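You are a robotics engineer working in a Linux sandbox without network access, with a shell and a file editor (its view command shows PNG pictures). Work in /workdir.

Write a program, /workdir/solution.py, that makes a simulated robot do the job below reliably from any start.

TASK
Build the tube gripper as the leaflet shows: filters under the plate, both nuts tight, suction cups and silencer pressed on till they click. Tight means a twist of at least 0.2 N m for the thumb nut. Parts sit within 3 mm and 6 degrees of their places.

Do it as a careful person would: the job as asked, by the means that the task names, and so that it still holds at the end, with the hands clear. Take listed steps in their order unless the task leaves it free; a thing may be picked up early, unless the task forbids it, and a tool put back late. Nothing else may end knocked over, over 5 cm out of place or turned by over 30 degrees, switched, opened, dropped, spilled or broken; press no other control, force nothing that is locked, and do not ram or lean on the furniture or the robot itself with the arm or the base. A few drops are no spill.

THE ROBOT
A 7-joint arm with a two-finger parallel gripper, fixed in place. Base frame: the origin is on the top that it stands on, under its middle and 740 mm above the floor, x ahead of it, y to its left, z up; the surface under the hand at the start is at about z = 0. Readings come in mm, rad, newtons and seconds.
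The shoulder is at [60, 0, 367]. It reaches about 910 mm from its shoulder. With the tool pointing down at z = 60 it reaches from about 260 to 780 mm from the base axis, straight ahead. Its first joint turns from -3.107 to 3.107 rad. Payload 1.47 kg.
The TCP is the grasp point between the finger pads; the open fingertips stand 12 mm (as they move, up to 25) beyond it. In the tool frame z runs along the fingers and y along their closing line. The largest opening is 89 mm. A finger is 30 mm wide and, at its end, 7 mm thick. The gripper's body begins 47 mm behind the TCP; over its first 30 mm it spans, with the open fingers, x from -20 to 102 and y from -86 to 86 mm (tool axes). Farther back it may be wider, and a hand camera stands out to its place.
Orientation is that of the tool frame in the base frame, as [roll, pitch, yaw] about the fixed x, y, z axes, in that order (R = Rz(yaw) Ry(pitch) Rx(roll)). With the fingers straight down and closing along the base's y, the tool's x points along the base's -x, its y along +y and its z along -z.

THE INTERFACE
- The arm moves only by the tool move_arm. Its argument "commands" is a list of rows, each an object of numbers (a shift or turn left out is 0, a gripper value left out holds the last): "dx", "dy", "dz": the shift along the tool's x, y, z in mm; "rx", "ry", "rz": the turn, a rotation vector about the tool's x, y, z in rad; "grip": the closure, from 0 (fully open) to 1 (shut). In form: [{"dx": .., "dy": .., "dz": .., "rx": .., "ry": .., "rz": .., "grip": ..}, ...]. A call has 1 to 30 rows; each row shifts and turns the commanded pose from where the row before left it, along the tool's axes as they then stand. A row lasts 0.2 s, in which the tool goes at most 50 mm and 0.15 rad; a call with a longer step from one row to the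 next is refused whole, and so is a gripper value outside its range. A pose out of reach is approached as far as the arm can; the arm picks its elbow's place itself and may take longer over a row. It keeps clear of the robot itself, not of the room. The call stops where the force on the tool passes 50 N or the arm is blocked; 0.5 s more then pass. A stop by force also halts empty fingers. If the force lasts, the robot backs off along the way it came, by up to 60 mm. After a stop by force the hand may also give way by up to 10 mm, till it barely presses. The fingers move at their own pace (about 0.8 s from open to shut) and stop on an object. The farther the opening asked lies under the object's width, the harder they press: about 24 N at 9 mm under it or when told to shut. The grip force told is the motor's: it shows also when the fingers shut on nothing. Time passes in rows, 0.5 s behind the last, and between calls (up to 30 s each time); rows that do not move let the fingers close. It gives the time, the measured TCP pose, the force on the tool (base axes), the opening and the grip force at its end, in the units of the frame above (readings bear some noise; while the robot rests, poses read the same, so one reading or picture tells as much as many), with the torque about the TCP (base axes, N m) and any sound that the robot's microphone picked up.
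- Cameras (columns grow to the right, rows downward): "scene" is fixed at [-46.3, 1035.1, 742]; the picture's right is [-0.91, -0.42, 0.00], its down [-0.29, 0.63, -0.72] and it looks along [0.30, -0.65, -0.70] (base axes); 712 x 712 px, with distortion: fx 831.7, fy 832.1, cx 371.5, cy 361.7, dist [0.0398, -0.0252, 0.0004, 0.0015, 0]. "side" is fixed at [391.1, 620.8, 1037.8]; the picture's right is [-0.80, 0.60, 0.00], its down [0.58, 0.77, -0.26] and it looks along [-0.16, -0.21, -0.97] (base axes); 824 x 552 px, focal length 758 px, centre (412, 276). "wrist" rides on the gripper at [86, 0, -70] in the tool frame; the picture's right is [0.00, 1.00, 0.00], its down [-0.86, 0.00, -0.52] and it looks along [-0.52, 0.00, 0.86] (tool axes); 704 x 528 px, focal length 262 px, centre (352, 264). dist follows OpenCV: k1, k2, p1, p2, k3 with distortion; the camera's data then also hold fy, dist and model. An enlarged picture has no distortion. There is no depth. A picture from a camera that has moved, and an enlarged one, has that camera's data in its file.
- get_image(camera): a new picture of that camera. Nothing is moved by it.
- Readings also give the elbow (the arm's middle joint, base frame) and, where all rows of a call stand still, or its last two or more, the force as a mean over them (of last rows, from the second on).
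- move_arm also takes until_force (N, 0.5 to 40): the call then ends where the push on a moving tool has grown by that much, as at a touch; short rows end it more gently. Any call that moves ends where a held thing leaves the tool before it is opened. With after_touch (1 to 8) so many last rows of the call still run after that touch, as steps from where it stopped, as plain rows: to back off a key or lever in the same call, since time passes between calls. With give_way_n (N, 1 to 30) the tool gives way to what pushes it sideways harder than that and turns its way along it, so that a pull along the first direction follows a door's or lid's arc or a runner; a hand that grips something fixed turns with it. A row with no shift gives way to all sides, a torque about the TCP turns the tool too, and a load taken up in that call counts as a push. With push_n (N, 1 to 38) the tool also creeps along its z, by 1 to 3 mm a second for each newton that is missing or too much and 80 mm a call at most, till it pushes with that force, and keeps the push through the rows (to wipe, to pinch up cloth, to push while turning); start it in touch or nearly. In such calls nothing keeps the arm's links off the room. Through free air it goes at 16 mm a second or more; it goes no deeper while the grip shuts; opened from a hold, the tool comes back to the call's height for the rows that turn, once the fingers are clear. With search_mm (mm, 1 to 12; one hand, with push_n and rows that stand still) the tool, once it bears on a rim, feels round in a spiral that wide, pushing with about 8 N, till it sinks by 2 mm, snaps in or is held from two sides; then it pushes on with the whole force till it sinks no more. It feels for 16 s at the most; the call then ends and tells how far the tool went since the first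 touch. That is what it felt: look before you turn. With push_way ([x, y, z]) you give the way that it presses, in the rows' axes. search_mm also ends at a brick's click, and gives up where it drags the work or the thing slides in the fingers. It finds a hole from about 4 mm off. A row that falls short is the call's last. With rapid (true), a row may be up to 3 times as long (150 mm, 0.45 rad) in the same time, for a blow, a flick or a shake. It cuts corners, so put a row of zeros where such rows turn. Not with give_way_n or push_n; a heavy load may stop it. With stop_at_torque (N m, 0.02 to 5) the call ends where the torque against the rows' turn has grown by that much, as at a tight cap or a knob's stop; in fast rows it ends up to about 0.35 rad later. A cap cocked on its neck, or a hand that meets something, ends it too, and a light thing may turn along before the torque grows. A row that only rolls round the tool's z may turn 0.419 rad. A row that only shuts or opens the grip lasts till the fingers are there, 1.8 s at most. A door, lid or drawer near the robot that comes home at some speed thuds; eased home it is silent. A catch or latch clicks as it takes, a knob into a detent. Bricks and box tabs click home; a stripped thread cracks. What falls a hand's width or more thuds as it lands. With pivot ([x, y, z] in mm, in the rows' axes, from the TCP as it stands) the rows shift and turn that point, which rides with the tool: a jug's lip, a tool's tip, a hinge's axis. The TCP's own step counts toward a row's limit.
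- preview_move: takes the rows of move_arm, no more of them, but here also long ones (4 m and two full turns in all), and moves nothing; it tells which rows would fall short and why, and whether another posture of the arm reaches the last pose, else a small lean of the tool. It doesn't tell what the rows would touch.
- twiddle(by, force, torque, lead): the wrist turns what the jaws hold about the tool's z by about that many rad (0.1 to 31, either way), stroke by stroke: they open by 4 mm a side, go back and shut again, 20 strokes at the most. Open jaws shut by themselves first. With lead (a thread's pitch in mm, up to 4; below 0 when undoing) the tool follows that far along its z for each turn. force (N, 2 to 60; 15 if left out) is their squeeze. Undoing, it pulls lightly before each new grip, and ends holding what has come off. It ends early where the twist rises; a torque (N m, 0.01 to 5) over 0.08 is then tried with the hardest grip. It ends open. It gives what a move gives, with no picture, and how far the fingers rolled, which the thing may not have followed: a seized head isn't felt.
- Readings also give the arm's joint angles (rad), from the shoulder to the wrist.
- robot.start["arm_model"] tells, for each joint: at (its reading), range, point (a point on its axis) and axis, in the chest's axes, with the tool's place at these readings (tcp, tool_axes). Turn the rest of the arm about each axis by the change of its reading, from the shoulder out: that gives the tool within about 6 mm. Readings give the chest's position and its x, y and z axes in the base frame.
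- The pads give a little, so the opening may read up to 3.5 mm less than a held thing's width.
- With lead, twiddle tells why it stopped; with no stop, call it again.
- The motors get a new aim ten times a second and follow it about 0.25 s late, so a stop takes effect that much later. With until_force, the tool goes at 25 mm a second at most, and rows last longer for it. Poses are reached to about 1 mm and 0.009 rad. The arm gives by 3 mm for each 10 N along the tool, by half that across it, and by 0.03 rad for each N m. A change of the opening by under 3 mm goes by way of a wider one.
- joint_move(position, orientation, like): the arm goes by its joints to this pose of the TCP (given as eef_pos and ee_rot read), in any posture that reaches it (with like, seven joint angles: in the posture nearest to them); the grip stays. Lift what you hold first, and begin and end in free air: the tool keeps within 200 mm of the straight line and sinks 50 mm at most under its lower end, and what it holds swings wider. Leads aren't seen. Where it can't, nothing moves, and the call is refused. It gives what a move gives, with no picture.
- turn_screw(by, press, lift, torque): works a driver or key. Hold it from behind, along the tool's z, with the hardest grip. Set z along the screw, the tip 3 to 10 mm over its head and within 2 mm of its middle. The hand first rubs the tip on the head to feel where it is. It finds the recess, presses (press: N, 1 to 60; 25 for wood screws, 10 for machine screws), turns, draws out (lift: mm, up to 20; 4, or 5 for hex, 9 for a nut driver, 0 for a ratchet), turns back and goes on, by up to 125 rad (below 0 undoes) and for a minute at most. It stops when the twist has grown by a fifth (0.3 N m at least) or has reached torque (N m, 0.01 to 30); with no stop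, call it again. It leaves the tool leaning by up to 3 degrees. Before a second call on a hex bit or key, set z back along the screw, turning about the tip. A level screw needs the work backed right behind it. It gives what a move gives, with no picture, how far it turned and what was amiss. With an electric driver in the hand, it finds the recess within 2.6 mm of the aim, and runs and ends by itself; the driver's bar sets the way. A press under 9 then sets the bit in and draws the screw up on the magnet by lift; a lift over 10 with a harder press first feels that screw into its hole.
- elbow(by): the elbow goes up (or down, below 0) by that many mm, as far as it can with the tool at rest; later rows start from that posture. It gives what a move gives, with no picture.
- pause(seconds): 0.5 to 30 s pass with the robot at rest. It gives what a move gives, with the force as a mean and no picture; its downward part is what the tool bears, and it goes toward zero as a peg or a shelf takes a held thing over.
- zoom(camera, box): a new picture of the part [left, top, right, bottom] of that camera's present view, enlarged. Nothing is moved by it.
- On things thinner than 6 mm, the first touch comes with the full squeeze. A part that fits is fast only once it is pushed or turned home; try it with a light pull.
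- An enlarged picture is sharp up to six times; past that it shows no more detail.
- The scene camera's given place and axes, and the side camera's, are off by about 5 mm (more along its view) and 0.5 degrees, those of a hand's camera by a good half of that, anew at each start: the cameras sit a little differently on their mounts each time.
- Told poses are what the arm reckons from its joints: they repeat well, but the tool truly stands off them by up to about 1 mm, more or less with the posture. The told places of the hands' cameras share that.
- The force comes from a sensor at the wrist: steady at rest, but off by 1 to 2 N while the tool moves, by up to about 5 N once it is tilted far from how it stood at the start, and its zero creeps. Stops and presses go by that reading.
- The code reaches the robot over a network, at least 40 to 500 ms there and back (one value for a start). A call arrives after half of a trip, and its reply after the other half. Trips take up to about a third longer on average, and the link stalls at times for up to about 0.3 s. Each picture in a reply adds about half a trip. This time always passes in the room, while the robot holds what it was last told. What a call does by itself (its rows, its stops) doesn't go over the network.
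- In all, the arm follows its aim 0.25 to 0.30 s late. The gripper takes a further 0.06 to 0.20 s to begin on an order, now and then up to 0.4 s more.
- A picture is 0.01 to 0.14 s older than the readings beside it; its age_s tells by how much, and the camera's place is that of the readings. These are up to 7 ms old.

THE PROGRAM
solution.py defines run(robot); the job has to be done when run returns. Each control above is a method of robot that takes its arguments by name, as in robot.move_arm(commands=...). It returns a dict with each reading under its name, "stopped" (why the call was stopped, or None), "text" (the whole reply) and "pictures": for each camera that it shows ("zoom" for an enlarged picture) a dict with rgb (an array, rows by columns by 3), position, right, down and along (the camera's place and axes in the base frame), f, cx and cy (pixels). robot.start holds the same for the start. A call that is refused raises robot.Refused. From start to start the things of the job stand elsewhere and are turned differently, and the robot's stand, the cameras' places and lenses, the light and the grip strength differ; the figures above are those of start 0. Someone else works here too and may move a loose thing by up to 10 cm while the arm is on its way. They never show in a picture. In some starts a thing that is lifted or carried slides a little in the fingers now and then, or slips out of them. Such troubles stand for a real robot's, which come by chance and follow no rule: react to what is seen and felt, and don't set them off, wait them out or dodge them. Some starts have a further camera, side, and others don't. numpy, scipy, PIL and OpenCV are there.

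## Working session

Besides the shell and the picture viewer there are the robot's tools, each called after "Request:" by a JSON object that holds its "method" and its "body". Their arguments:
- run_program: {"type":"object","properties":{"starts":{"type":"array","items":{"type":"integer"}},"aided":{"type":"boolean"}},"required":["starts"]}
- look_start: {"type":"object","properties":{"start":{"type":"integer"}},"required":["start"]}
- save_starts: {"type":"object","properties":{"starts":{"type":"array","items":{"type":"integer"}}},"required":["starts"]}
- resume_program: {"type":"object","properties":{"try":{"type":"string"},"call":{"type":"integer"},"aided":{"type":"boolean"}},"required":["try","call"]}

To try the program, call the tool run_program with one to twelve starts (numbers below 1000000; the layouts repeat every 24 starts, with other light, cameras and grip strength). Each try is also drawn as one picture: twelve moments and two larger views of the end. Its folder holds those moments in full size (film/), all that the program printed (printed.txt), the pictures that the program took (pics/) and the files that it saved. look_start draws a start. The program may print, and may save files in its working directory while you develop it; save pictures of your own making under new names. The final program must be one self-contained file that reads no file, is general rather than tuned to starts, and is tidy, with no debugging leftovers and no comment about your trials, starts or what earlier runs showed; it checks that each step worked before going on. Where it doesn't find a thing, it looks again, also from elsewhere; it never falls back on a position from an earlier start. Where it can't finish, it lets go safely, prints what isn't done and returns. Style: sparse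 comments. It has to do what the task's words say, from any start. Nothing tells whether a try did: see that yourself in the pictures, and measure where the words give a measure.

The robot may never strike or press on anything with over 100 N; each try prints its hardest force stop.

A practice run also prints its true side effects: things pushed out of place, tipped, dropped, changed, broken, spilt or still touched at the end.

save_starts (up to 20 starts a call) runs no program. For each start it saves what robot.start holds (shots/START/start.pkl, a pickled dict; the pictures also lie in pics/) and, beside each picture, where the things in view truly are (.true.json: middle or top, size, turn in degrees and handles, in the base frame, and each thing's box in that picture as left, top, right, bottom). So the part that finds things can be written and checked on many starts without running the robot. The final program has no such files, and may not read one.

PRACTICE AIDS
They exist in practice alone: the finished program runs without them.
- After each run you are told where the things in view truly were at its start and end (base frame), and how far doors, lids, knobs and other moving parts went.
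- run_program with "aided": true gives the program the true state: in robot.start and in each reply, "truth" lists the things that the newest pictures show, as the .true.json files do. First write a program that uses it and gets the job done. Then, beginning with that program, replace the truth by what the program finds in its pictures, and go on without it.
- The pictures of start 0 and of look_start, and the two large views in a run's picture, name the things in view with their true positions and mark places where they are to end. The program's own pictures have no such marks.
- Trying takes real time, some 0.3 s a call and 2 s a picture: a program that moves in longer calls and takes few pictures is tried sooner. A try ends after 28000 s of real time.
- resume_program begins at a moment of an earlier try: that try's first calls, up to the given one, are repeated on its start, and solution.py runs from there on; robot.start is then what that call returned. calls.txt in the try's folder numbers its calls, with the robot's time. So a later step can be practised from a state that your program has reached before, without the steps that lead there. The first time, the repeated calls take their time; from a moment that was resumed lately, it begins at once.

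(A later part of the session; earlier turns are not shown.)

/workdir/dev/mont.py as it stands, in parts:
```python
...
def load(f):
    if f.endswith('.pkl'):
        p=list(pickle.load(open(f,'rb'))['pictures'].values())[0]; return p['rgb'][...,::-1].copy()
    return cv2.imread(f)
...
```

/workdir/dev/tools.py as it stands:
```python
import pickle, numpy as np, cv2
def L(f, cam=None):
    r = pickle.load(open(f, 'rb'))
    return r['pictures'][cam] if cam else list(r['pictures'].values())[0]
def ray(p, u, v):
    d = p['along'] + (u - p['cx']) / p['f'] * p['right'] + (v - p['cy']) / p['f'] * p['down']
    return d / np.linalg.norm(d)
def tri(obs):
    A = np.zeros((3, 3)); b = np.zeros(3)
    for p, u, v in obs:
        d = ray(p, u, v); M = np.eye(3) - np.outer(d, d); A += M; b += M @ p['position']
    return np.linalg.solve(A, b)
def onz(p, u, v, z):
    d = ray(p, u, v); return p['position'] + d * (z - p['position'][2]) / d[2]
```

View /workdir/tmp/all_scene0.png

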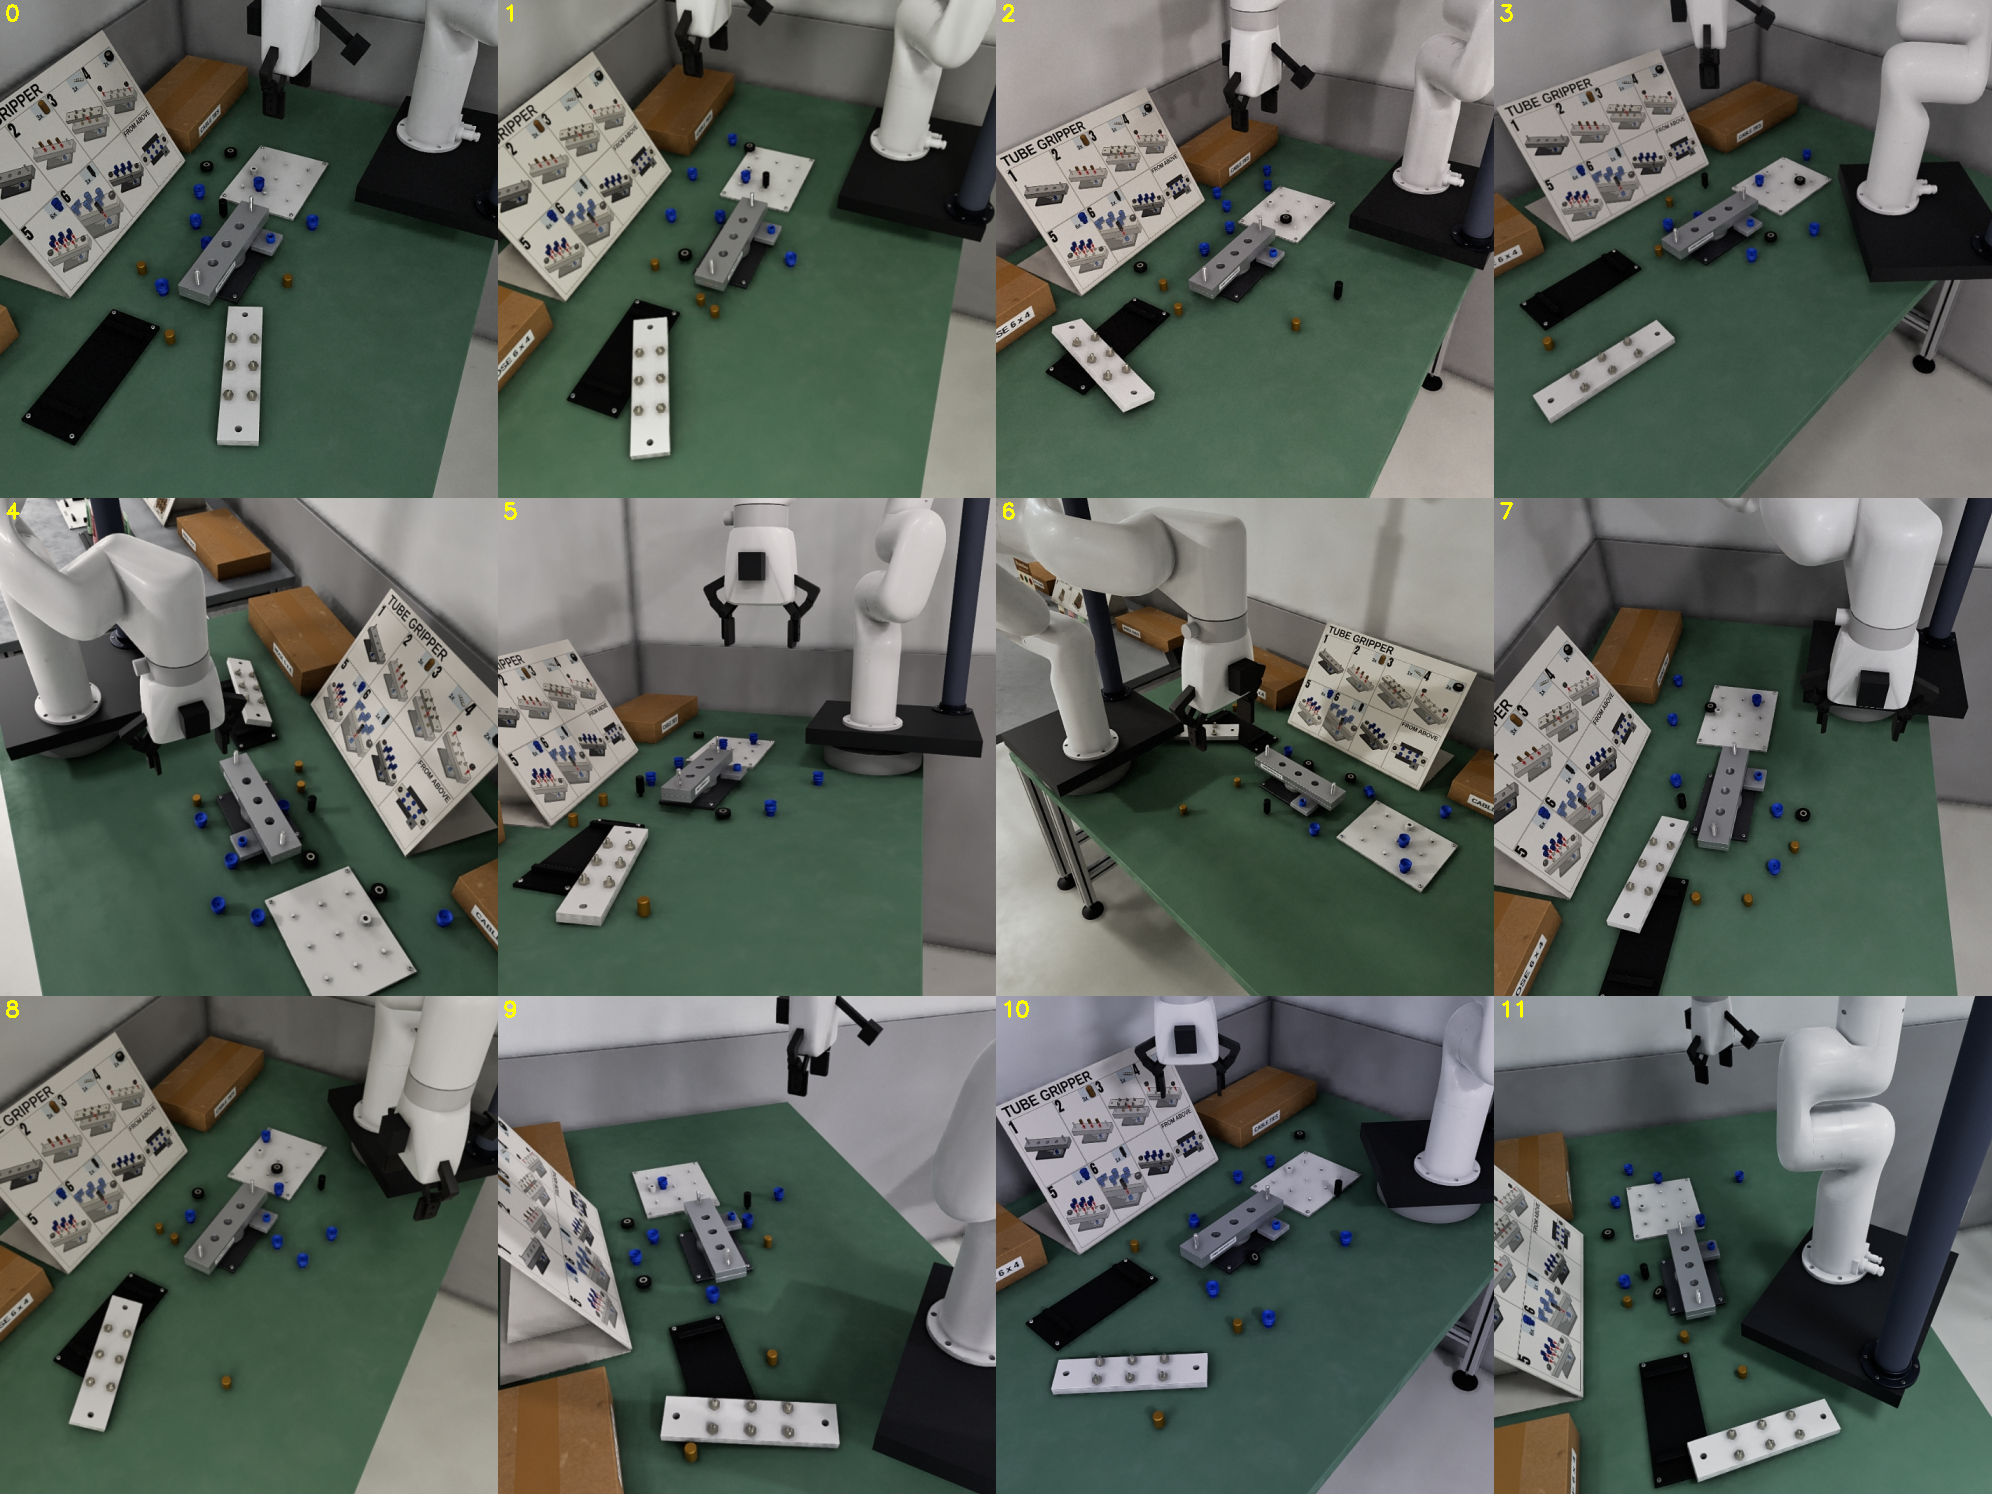

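View /workdir/tmp/all_scene1.png

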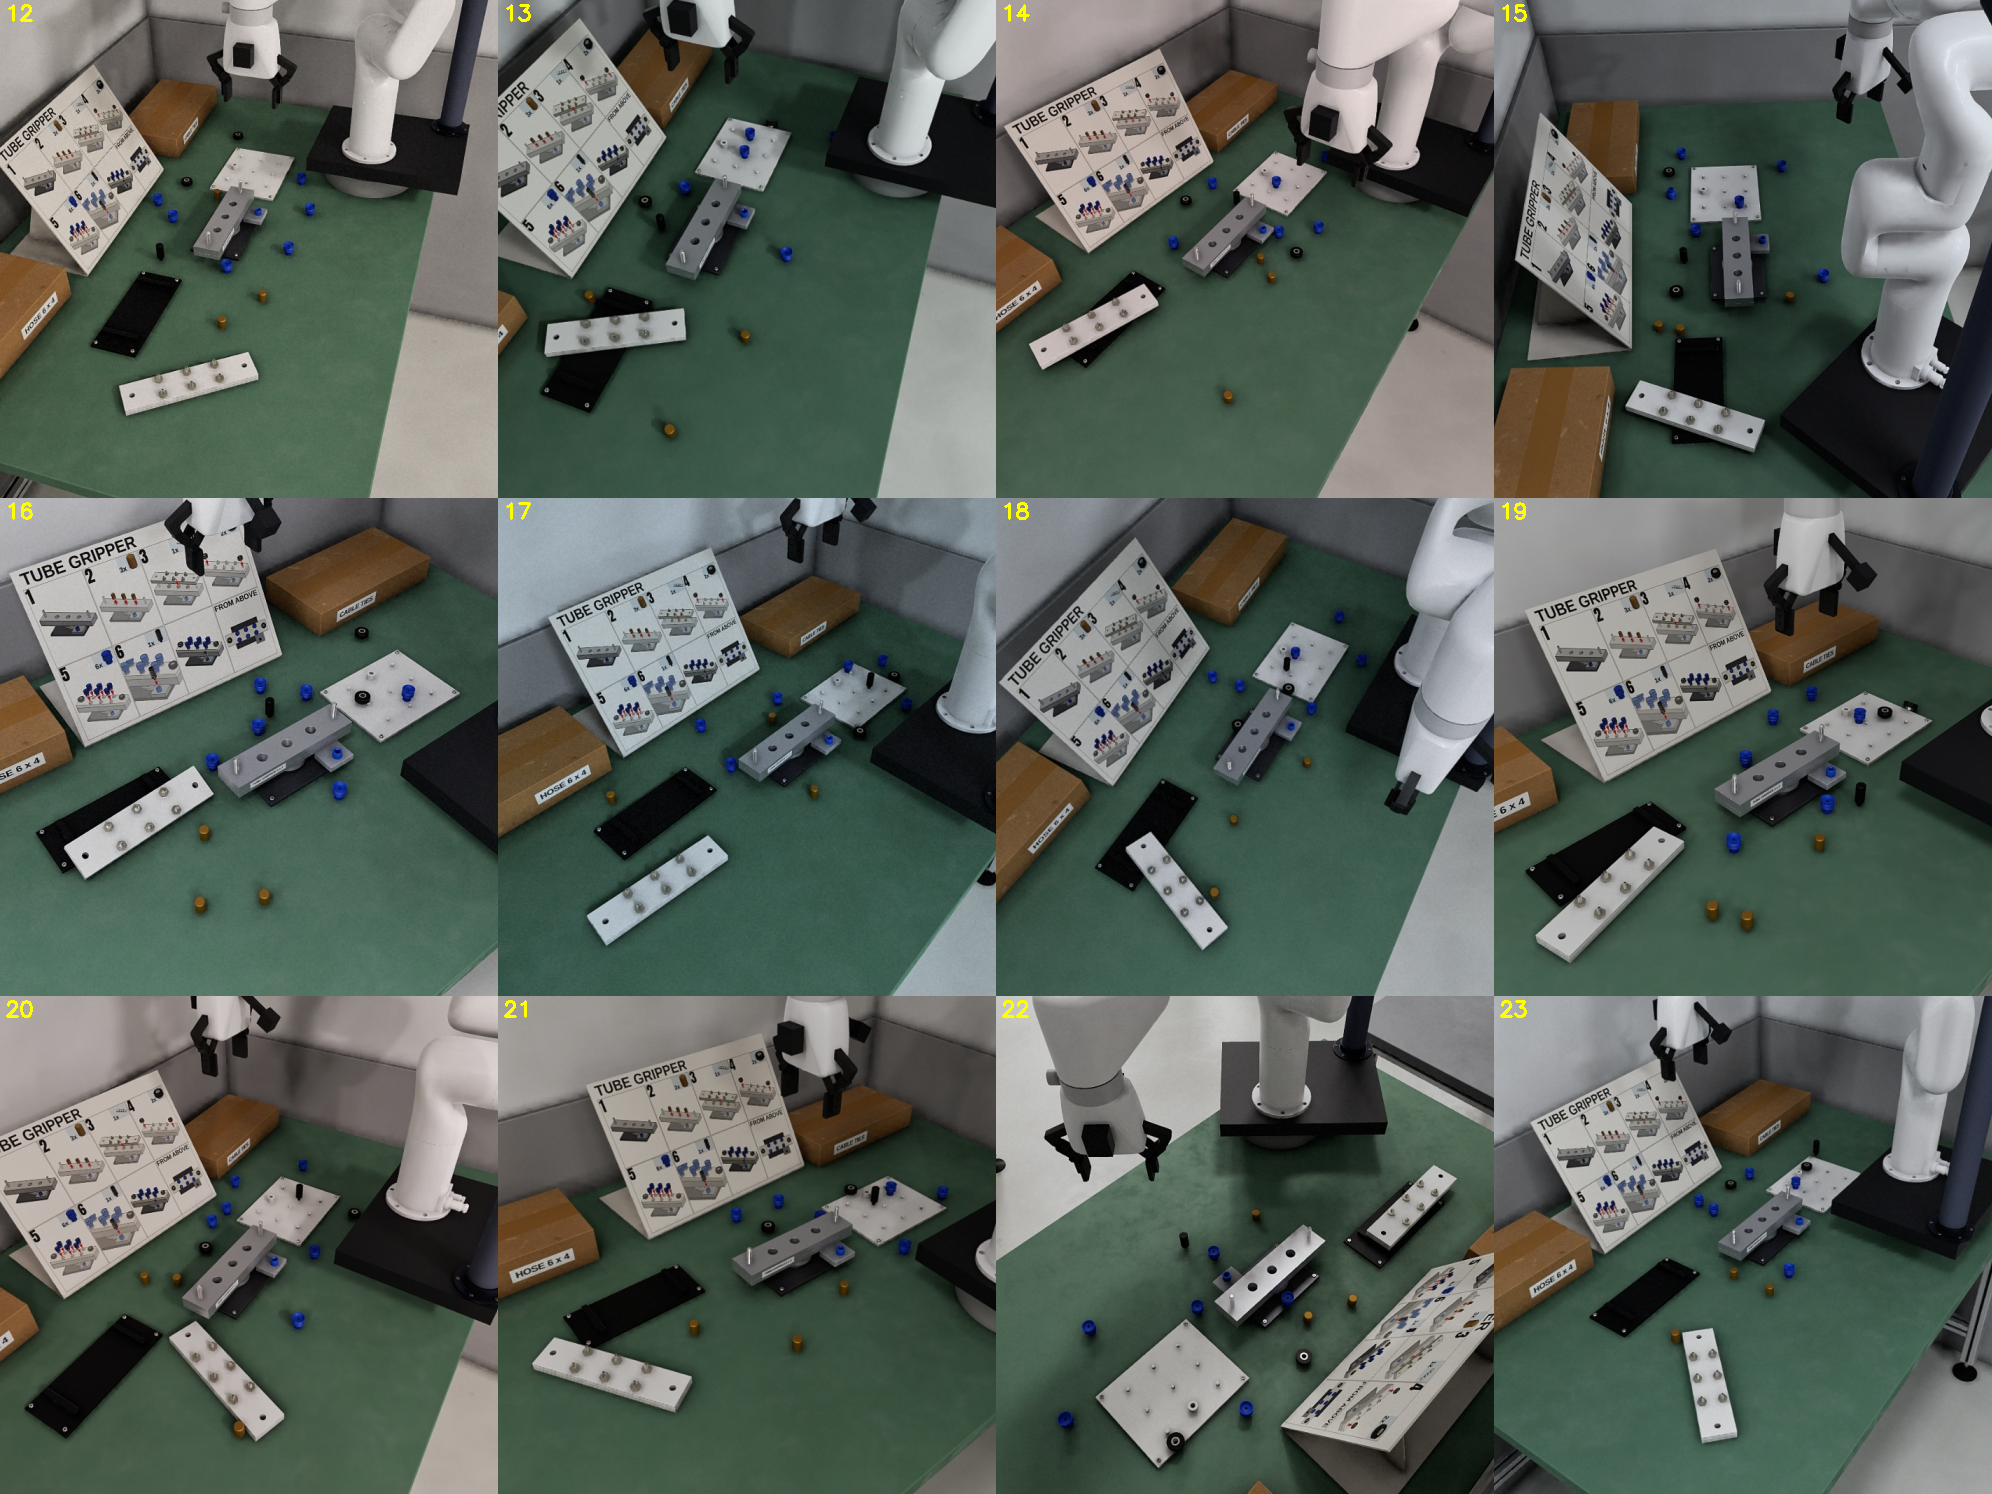

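View /workdir/tmp/all_wrist0.png

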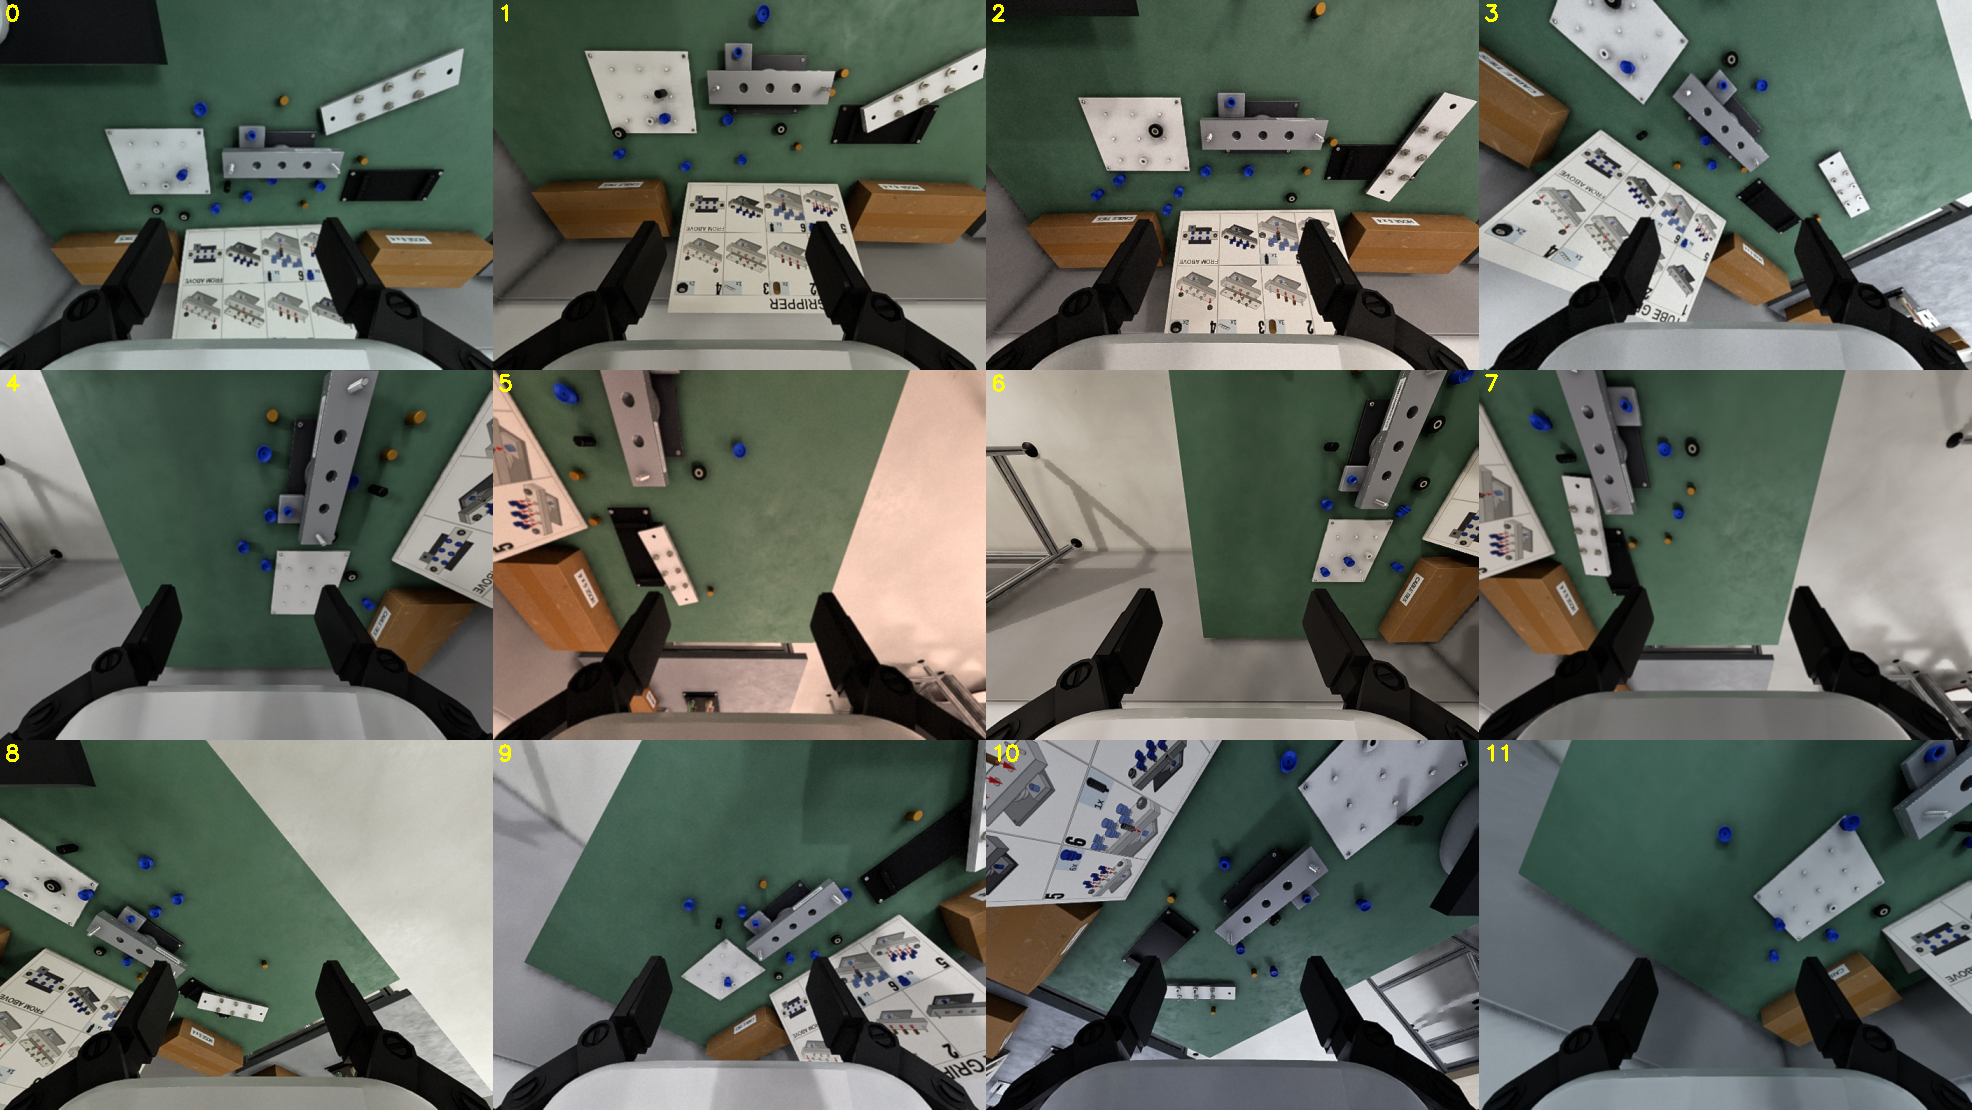

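View /workdir/tmp/all_wrist1.png

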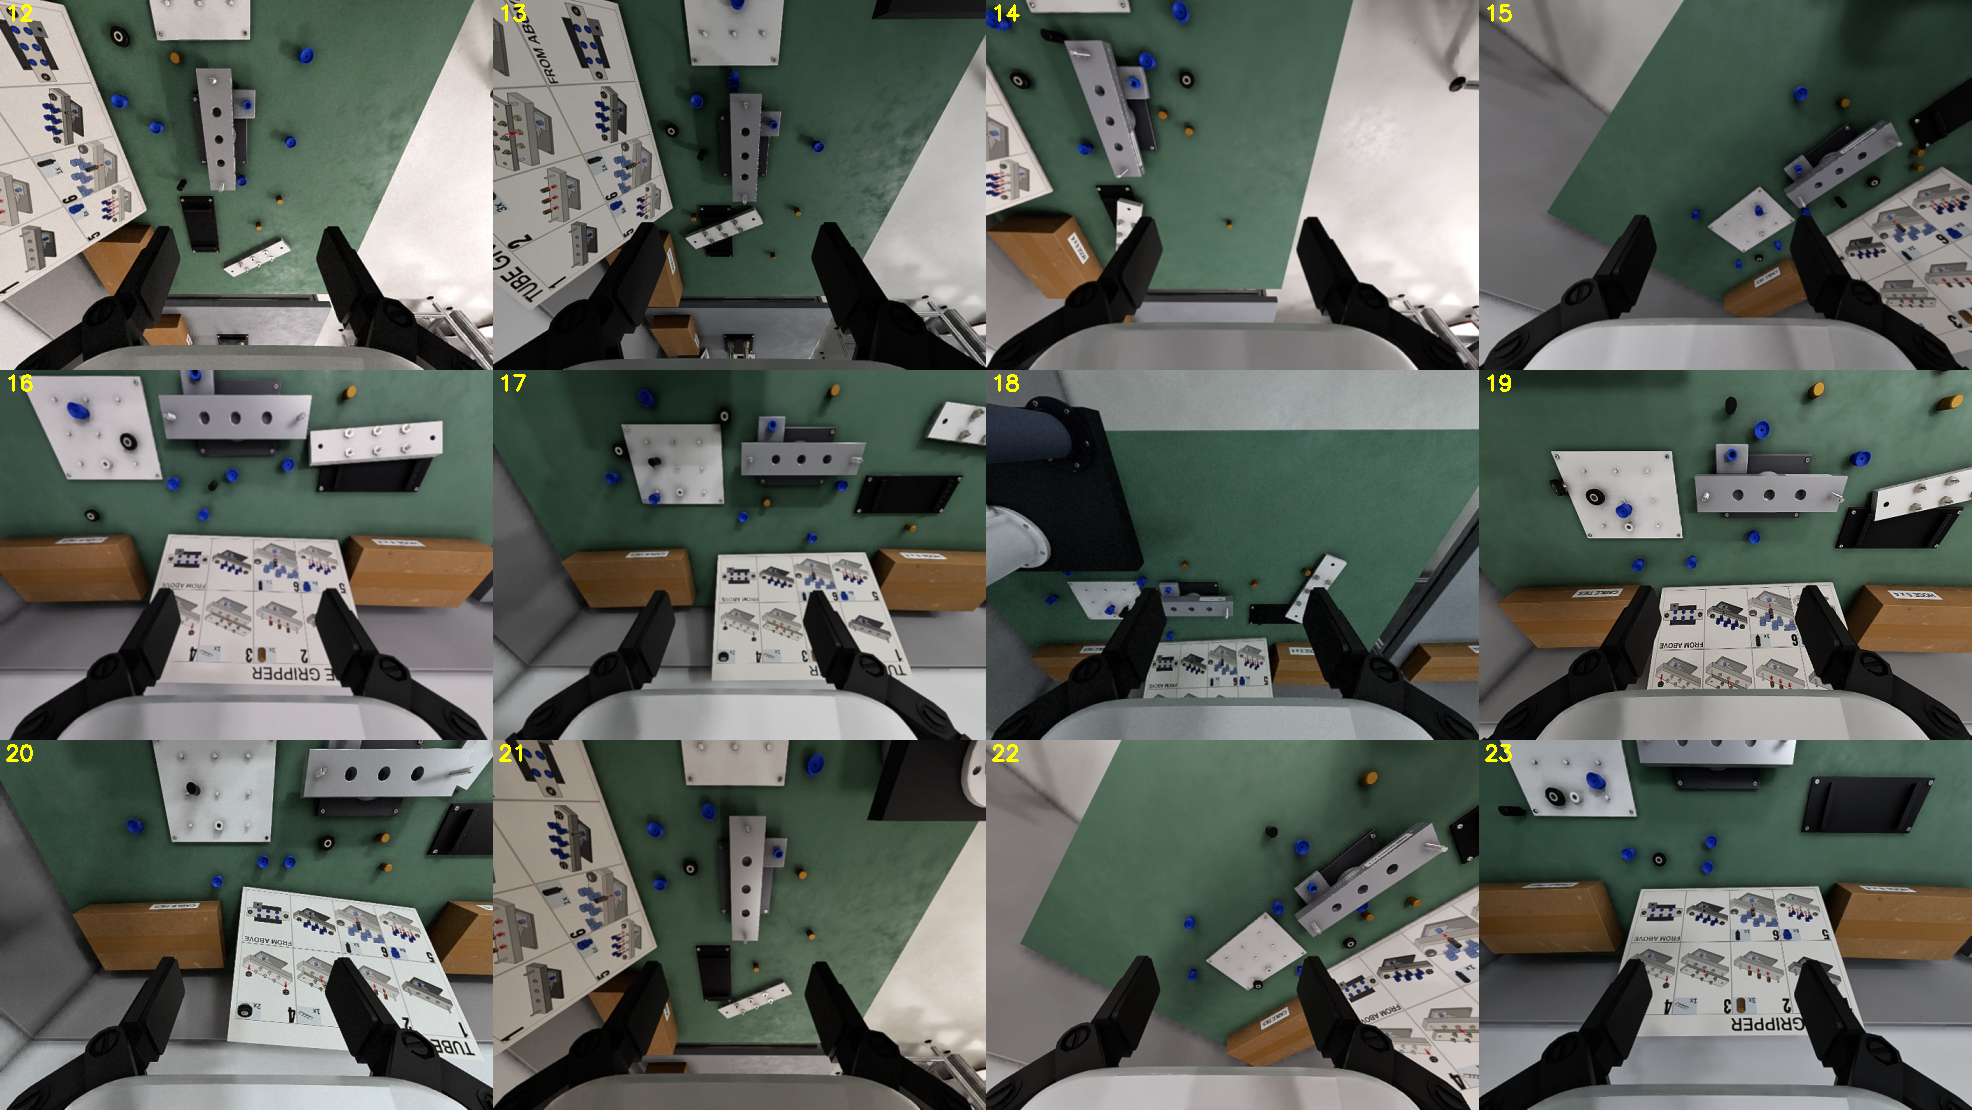

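```bash
cd /workdir && python3 - <<'E'
import pickle,json,numpy as np
for s in range(24):
    st=pickle.load(open(f'shots/{s}/start.pkl','rb'))
    print(s, [(c,p['rgb'].shape[:2],round(p['f']),p.get('model'),np.round(p.get('dist',[0])[0],3)) for c,p in st['pictures'].items()])
print({k:v for k,v in st['pictures']['scene'].items() if k!='rgb'})
print({k:v for k,v in st['pictures']['wrist'].items() if k!='rgb'})
print(st['text'])
import glob
r=pickle.load(open('runs/005_start0/bodyz0.pkl','rb')); print({k:(v.shape if k=='rgb' else v) for k,v in r['pictures']['zoom'].items()}); print(r['text'])
print(open('shots/6/pics/000_scene.true.json').read()[:1500])
E
cat dev/ba_body.py; ls runs/005_start0 runs/005_start0/pics | head -70
```

```text
0 [('scene', (712, 712), 832, 'radial', np.float64(0.04)), ('wrist', (528, 704), 262, None, np.int64(0)), ('side', (552, 824), 758, None, np.int64(0))]
1 [('scene', (712, 712), 803, 'radial', np.float64(0.04)), ('wrist', (528, 704), 262, None, np.int64(0)), ('side', (552, 824), 685, None, np.int64(0))]
2 [('scene', (712, 712), 764, 'radial', np.float64(0.04)), ('wrist', (528, 704), 262, None, np.int64(0)), ('side', (552, 824), 673, None, np.int64(0))]
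3 [('scene', (712, 712), 737, 'radial', np.float64(0.04)), ('wrist', (528, 704), 262, None, np.int64(0)), ('side', (552, 824), 710, None, np.int64(0))]
4 [('scene', (712, 712), 817, 'radial', np.float64(0.04)), ('wrist', (528, 704), 262, None, np.int64(0)), ('side', (552, 824), 608, None, np.int64(0))]
5 [('scene', (712, 712), 798, 'radial', np.float64(0.04)), ('wrist', (528, 704), 262, None, np.int64(0)), ('side', (552, 824), 758, None, np.int64(0))]
6 [('scene', (712, 712), 671, 'radial', np.float64(0.04)), ('wrist', (528, 704), 262, None, np.int64(0)), ('side', (552, 824), 633, None, np.int64(0))]
7 [('scene', (712, 712), 731, 'radial', np.float64(0.04)), ('wrist', (528, 704), 262, None, np.int64(0)), ('side', (552, 824), 578, None, np.int64(0))]
8 [('scene', (712, 712), 777, 'radial', np.float64(0.04)), ('wrist', (528, 704), 262, None, np.int64(0)), ('side', (552, 824), 653, None, np.int64(0))]
9 [('scene', (712, 712), 761, 'radial', np.float64(0.04)), ('wrist', (528, 704), 262, None, np.int64(0)), ('side', (552, 824), 758, None, np.int64(0))]
10 [('scene', (712, 712), 854, 'radial', np.float64(0.04)), ('wrist', (528, 704), 262, None, np.int64(0)), ('side', (552, 824), 661, None, np.int64(0))]
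11 [('scene', (712, 712), 725, 'radial', np.float64(0.04)), ('wrist', (528, 704), 262, None, np.int64(0)), ('side', (552, 824), 619, None, np.int64(0))]
12 [('scene', (712, 712), 980, 'radial', np.float64(0.04)), ('wrist', (528, 704), 262, None, np.int64(0)), ('side', (552, 824), 758, None, np.int64(0))]
13 [('scene', (712, 712), 768, 'radial', np.float64(0.04)), ('wrist', (528, 704), 262, None, np.int64(0)), ('side', (552, 824), 676, None, np.int64(0))]
14 [('scene', (712, 712), 704, 'radial', np.float64(0.04)), ('wrist', (528, 704), 262, None, np.int64(0)), ('side', (552, 824), 610, None, np.int64(0))]
15 [('scene', (712, 712), 980, 'radial', np.float64(0.04)), ('wrist', (528, 704), 262, None, np.int64(0)), ('side', (552, 824), 682, None, np.int64(0))]
16 [('scene', (712, 712), 980, 'radial', np.float64(0.04)), ('wrist', (528, 704), 262, None, np.int64(0)), ('side', (552, 824), 724, None, np.int64(0))]
17 [('scene', (712, 712), 765, 'radial', np.float64(0.04)), ('wrist', (528, 704), 262, None, np.int64(0)), ('side', (552, 824), 758, None, np.int64(0))]
18 [('scene', (712, 712), 711, 'radial', np.float64(0.04)), ('wrist', (528, 704), 262, None, np.int64(0)), ('side', (552, 824), 758, None, np.int64(0))]
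19 [('scene', (712, 712), 945, 'radial', np.float64(0.04)), ('wrist', (528, 704), 262, None, np.int64(0)), ('side', (552, 824), 638, None, np.int64(0))]
20 [('scene', (712, 712), 706, 'radial', np.float64(0.04)), ('wrist', (528, 704), 262, None, np.int64(0)), ('side', (552, 824), 758, None, np.int64(0))]
21 [('scene', (712, 712), 843, 'radial', np.float64(0.04)), ('wrist', (528, 704), 262, None, np.int64(0)), ('side', (552, 824), 547, None, np.int64(0))]
22 [('scene', (712, 712), 798, 'radial', np.float64(0.04)), ('wrist', (528, 704), 262, None, np.int64(0)), ('side', (552, 824), 546, None, np.int64(0))]
23 [('scene', (712, 712), 980, 'radial', np.float64(0.04)), ('wrist', (528, 704), 262, None, np.int64(0)), ('side', (552, 824), 758, None, np.int64(0))]
{'position': array([-416.6, 1281.9,  889.1]), 'right': array([-0.8223, -0.5691,  0.    ]), 'down': array([-0.3487,  0.5039, -0.7902]), 'along': array([ 0.4497, -0.6498, -0.6128]), 'f': 980.2, 'cx': 371.5, 'cy': 361.7, 'fy': 980.6, 'dist': array([ 0.0398, -0.0252,  0.0004,  0.0015,  0.    ]), 'model': 'radial', 'age_s': 0.09}
{'position': array([345.8, 313.1, 426.8]), 'right': array([-4.0e-04,  1.0e+00, -3.1e-03]), 'down': array([0.8568, 0.002 , 0.5156]), 'along': array([ 0.5156, -0.0024, -0.8568]), 'f': 261.8, 'cx': 352.0, 'cy': 264.0, 'age_s': 0.031}
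time_s: 0.0
eef_pos: [432.4, 313.7, 356.6]
ee_rot: [3.142, 0.0, 3.141]
force: [0.0, 0.0, 0.0]
ft_torque: [0.0, 0.0, 0.0]
gripper_width: 88.7
grasp_force: 0.1
joint angles: [0.595, 0.038, 0.106, 1.909, -0.005, 1.194, -2.438]
elbow: [110.1, 39.9, 658.0]
chest position: [0.1, 0.0, 367.1]
chest axes: [[1.0, 0.0004, 0.0], [-0.0004, 1.0, 0.0], [0.0, 0.0, 1.0]]
{'position': array([228.1, 400.4, 309. ]), 'right': array([ 1.4e-03,  1.0e+00, -9.0e-04]), 'down': array([ 8.572e-01, -7.000e-04,  5.150e-01]), 'along': array([ 0.515 , -0.0014, -0.8572]), 'f': 1280.0, 'cx': 674.7, 'cy': 682.0, 'age_s': 0.101, 'rgb': (528, 704, 3)}
4.89 times; it has an f, cx and cy of its own
{"time_s": 0.0, "things": [{"name": "bronze filter", "centre": [312.0, 64.0, 11.0], "size": [16.0, 16.0, 22.0], "yaw": -29.0, "tilt": 0, "foot_top_z": [0.0, 22.0], "box": [263, 438, 274, 453]}, {"name": "bronze filter", "centre": [86.0, 451.0, 11.0], "size": [16.0, 16.0, 22.0], "yaw": 3.0, "tilt": 0, "foot_top_z": [0.0, 22.0], "box": [338, 293, 345, 306]}, {"name": "bronze filter", "centre": [334.0, 215.0, 11.0], "size": [16.0, 16.0, 22.0], "yaw": 45.0, "tilt": 0, "foot_top_z": [0.0, 22.0], "box": [340, 399, 350, 414]}, {"name": "cup plate", "centre": [101.0, 286.0, 18.0], "size": [234.0, 56.0, 28.0], "yaw": -137.0, "tilt": 2, "foot_top_z": [0.0, 36.0], "box": [245, 320, 347, 347]}, {"name": "thumb nut", "centre": [523.0, 424.0, 8.0], "size": [28.0, 28.0, 15.0], "yaw": 65.0, "tilt": 0, "foot_top_z": [0.0, 15.0], "box": [498, 393, 515, 407]}, {"name": "thumb nut", "centre": [414.0, 393.0, 8.0], "size": [28.0, 28.0, 15.0], "yaw": -8.0, "tilt": 0, "foot_top_z": [0.0, 15.0], "box": [438, 373, 454, 388]}, {"name": "suction cup", "centre": [346.0, 392.0, 13.0], "size": [22.0, 22.0, 25.0], "yaw": -130.0, "tilt": 0, "foot_top_z":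 [0.0, 25.0], "box": [411, 354, 423, 371]}, {"name": "suction cup", "centre": [747.0, 470.0, 13.0], "size": [22.0, 22.0, 25.0], "yaw": -147.0, "tilt": 0, "foot_top_z": [0.0, 25.0], "box": [634, 439, 651, 459]}, {"name": "suction cup", "centre": [568.0, 220.0, 13.0], "size": [22.0, 22.0, 25.0], "yaw": 175.0, "tilt": 0, "foot_top_z": [0.0, 25.0], "box": [447, 4
import sys; sys.path.insert(0,'dev')
from tools import L
from vis import *
np.set_printoptions(precision=3,suppress=True,linewidth=160)
names=[f'body{i}' for i in range(4)]+[f'bodyz{i}' for i in range(4)]
pics=[Picture(L(f'runs/005_start0/{n}.pkl')) for n in names]+[Picture(L('runs/003_start0/b.pkl'))]
# x along body (towards +y base), y = -x base.. port side is +y
D=dict(x=303.7,y=399.4,z=54.,yaw=np.pi/2,L=117,W=28,pitch=50,rh=8.7,sx=100,sz=28,sr=3,px=-60,py=56,pz=-12,pr=8,pi=5,bx0=-85,bx1=-35,by=70,bz=-23,BL=75,BW=54,Bz=-46)
K=list(D)
def model(d):
    it=rect(-d['L'],d['L'],-d['W'],d['W'],0,40,12)+[circle([k*d['pitch'],0,0],d['rh']) for k in (-1,0,1)]
    it+=[circle([k*d['sx'],0,d['sz']],d['sr'],12) for k in (-1,1)]
    it+=[circle([d['px'],d['py'],d['pz']],d['pr'],16),circle([d['px'],d['py'],d['pz']],d['pi'],16)]
    it+=[line([d['bx0'],d['by'],d['bz']],[d['bx1'],d['by'],d['bz']],10),line([d['bx0'],40,d['bz']],[d['bx0'],d['by'],d['bz']],8),line([d['bx1'],40,d['bz']],[d['bx1'],d['by'],d['bz']],8)]
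    it+=[line([-30,d['BW'],d['Bz']],[d['BL'],d['BW'],d['Bz']],10),line([-70,-d['BW'],d['Bz']],[d['BL'],-d['BW'],d['Bz']],10),line([d['BL'],40,d['Bz']],[d['BL'],d['BW'],d['Bz']],4)]
    P,T=join(it); R=turn([0,0,d['yaw']])
    return P@R.T+[d['x'],d['y'],d['z']],T@R.T
# initial mount from hand-picked points
from tools import *
b=pics[:3]
def o(i,x,y): return (i,(x-633.6*i)/.9,y/.9)
F=[[o(0,313,226),o(1,944,227),o(2,1581,228)],[o(0,210,227),o(1,945,320),o(2,1684,227)],[o(0,416,226),o(1,944,114),o(2,1478,228)],
[o(0,84,245),o(1,945,428),o(2,1809,245)],[o(0,541,245),o(2,1352,249)],[o(0,180,96),o(1,845,327),o(2,1690,319)],[o(0,60,167),o(1,899,421),o(2,1812,280)],[o(0,86,281),o(1,993,421),o(2,1833,167)],[o(0,567,166),o(2,1356,284)],
[o(0,128,60),o(1,829,355),o(2,1725,332)],[o(0,239,60),o(1,822,277),o(2,1642,332)],[o(0,444,111),o(1,849,66),o(2,1471,286)],[o(0,459,95),o(1,834,49),o(2,1461,294)],[o(0,291,297),o(1,1032,238),o(2,1607,116)]]
X0=np.array([tri([(L(f'runs/005_start0/body{i}.pkl'),u,v) for i,u,v in f]) for f in F])
def r0(x):
    for p in pics: p.mount(x[:6])
    X=x[6:].reshape(-1,3)
    return np.concatenate([pics[i].project(X[k])-[u,v] for k,f in enumerate(F) for i,u,v in f]+[x[:3]/3,x[3:6]/.005,[(X[-1,2]-33)*3,(X[1,1]-X[2,1]+100)]])
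s=least_squares(r0,np.r_[np.zeros(6),X0.ravel()]); print(s.x[:6],np.std(s.fun)); print(s.x[6:].reshape(-1,3))
np.save('tmp/m0.npy',s.x[:6])
D.update(x=304.3,y=399.4,z=56.5,px=-60,py=56,pz=-12,bz=-23,BL=75,BW=54,Bz=-48,sz=29)
x=np.r_[s.x[:6],[D[k] for k in K]]
for reach in (6,4,3,2,2,1.5):
    d=dict(zip(K,x[6:])); P,T=model(d)
    for p in pics: p.mount(x[:6])
    S=[snap(p,P,T,reach*(1.7 if 'z' in n else 1)) for p,n in zip(pics,names+['b'])]
    def res(x):
        d=dict(zip(K,x[6:])); P,T=model(d)
        out=[]
        for p,(q,n,ok) in zip(pics,S):
            p.mount(x[:6]); out.append(((p.project(P)-q)*n).sum(1)[ok])
        return np.concatenate(out+[x[:3]/3,x[3:6]/.005,[(d['pitch']-50)*30,(d['Bz']+d['z']-8)*5]])
    r=least_squares(res,x,loss='cauchy',f_scale=0.7,x_scale='jac'); x=r.x
    print(np.median(abs(r.fun)),x[:6]*[1,1,1,1e3,1e3,1e3])
print({k:round(float(v),2) for k,v in zip(K,x[6:])})
np.save('tmp/m0.npy',x[:6])
d=dict(zip(K,x[6:])); P,T=model(d); ims=[]
for p in [pics[i] for i in (0,1,4,5)]:
    im=p.rgb[...,::-1].copy()
    for u in p.project(P): cv2.circle(im,tuple(np.round(u*16).astype(int)),16,(0,0,255),-1,cv2.LINE_AA,4)
    ims.append(im)
cv2.imwrite('tmp/m.png',np.vstack([np.hstack(ims[:2]),np.hstack(ims[2:])]))
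runs/005_start0:
board.pkl
body0.pkl
body1.pkl
body2.pkl
body3.pkl
bodyz0.pkl
bodyz1.pkl
bodyz2.pkl
bodyz3.pkl
calls.txt
cup0.pkl
cup1.pkl
film
film.png
filt0.pkl
filt1.pkl
nut0.pkl
nut1.pkl
pics
plate0.pkl
plate1.pkl
plate2.pkl
platez.pkl
printed.txt
rest.pkl
sil0.pkl
sil1.pkl
solution.py

runs/005_start0/pics:
000_scene.json
000_scene.png
000_side.json
000_side.png
000_wrist.json
000_wrist.png
002_zoom.json
002_zoom.png
003_zoom.json
003_zoom.png
006_zoom.json
006_zoom.png
007_zoom.json
007_zoom.png
009_zoom.json
009_zoom.png
010_zoom.json
010_zoom.png
013_zoom.json
013_zoom.png
014_zoom.json
014_zoom.png
016_zoom.json
016_zoom.png
019_zoom.json
019_zoom.png
021_zoom.json
021_zoom.png
023_zoom.json
023_zoom.png
027_zoom.json
027_zoom.png
029_zoom.json
029_zoom.png
033_zoom.json
033_zoom.png
035_zoom.json
035_zoom.png
039_zoom.json
```

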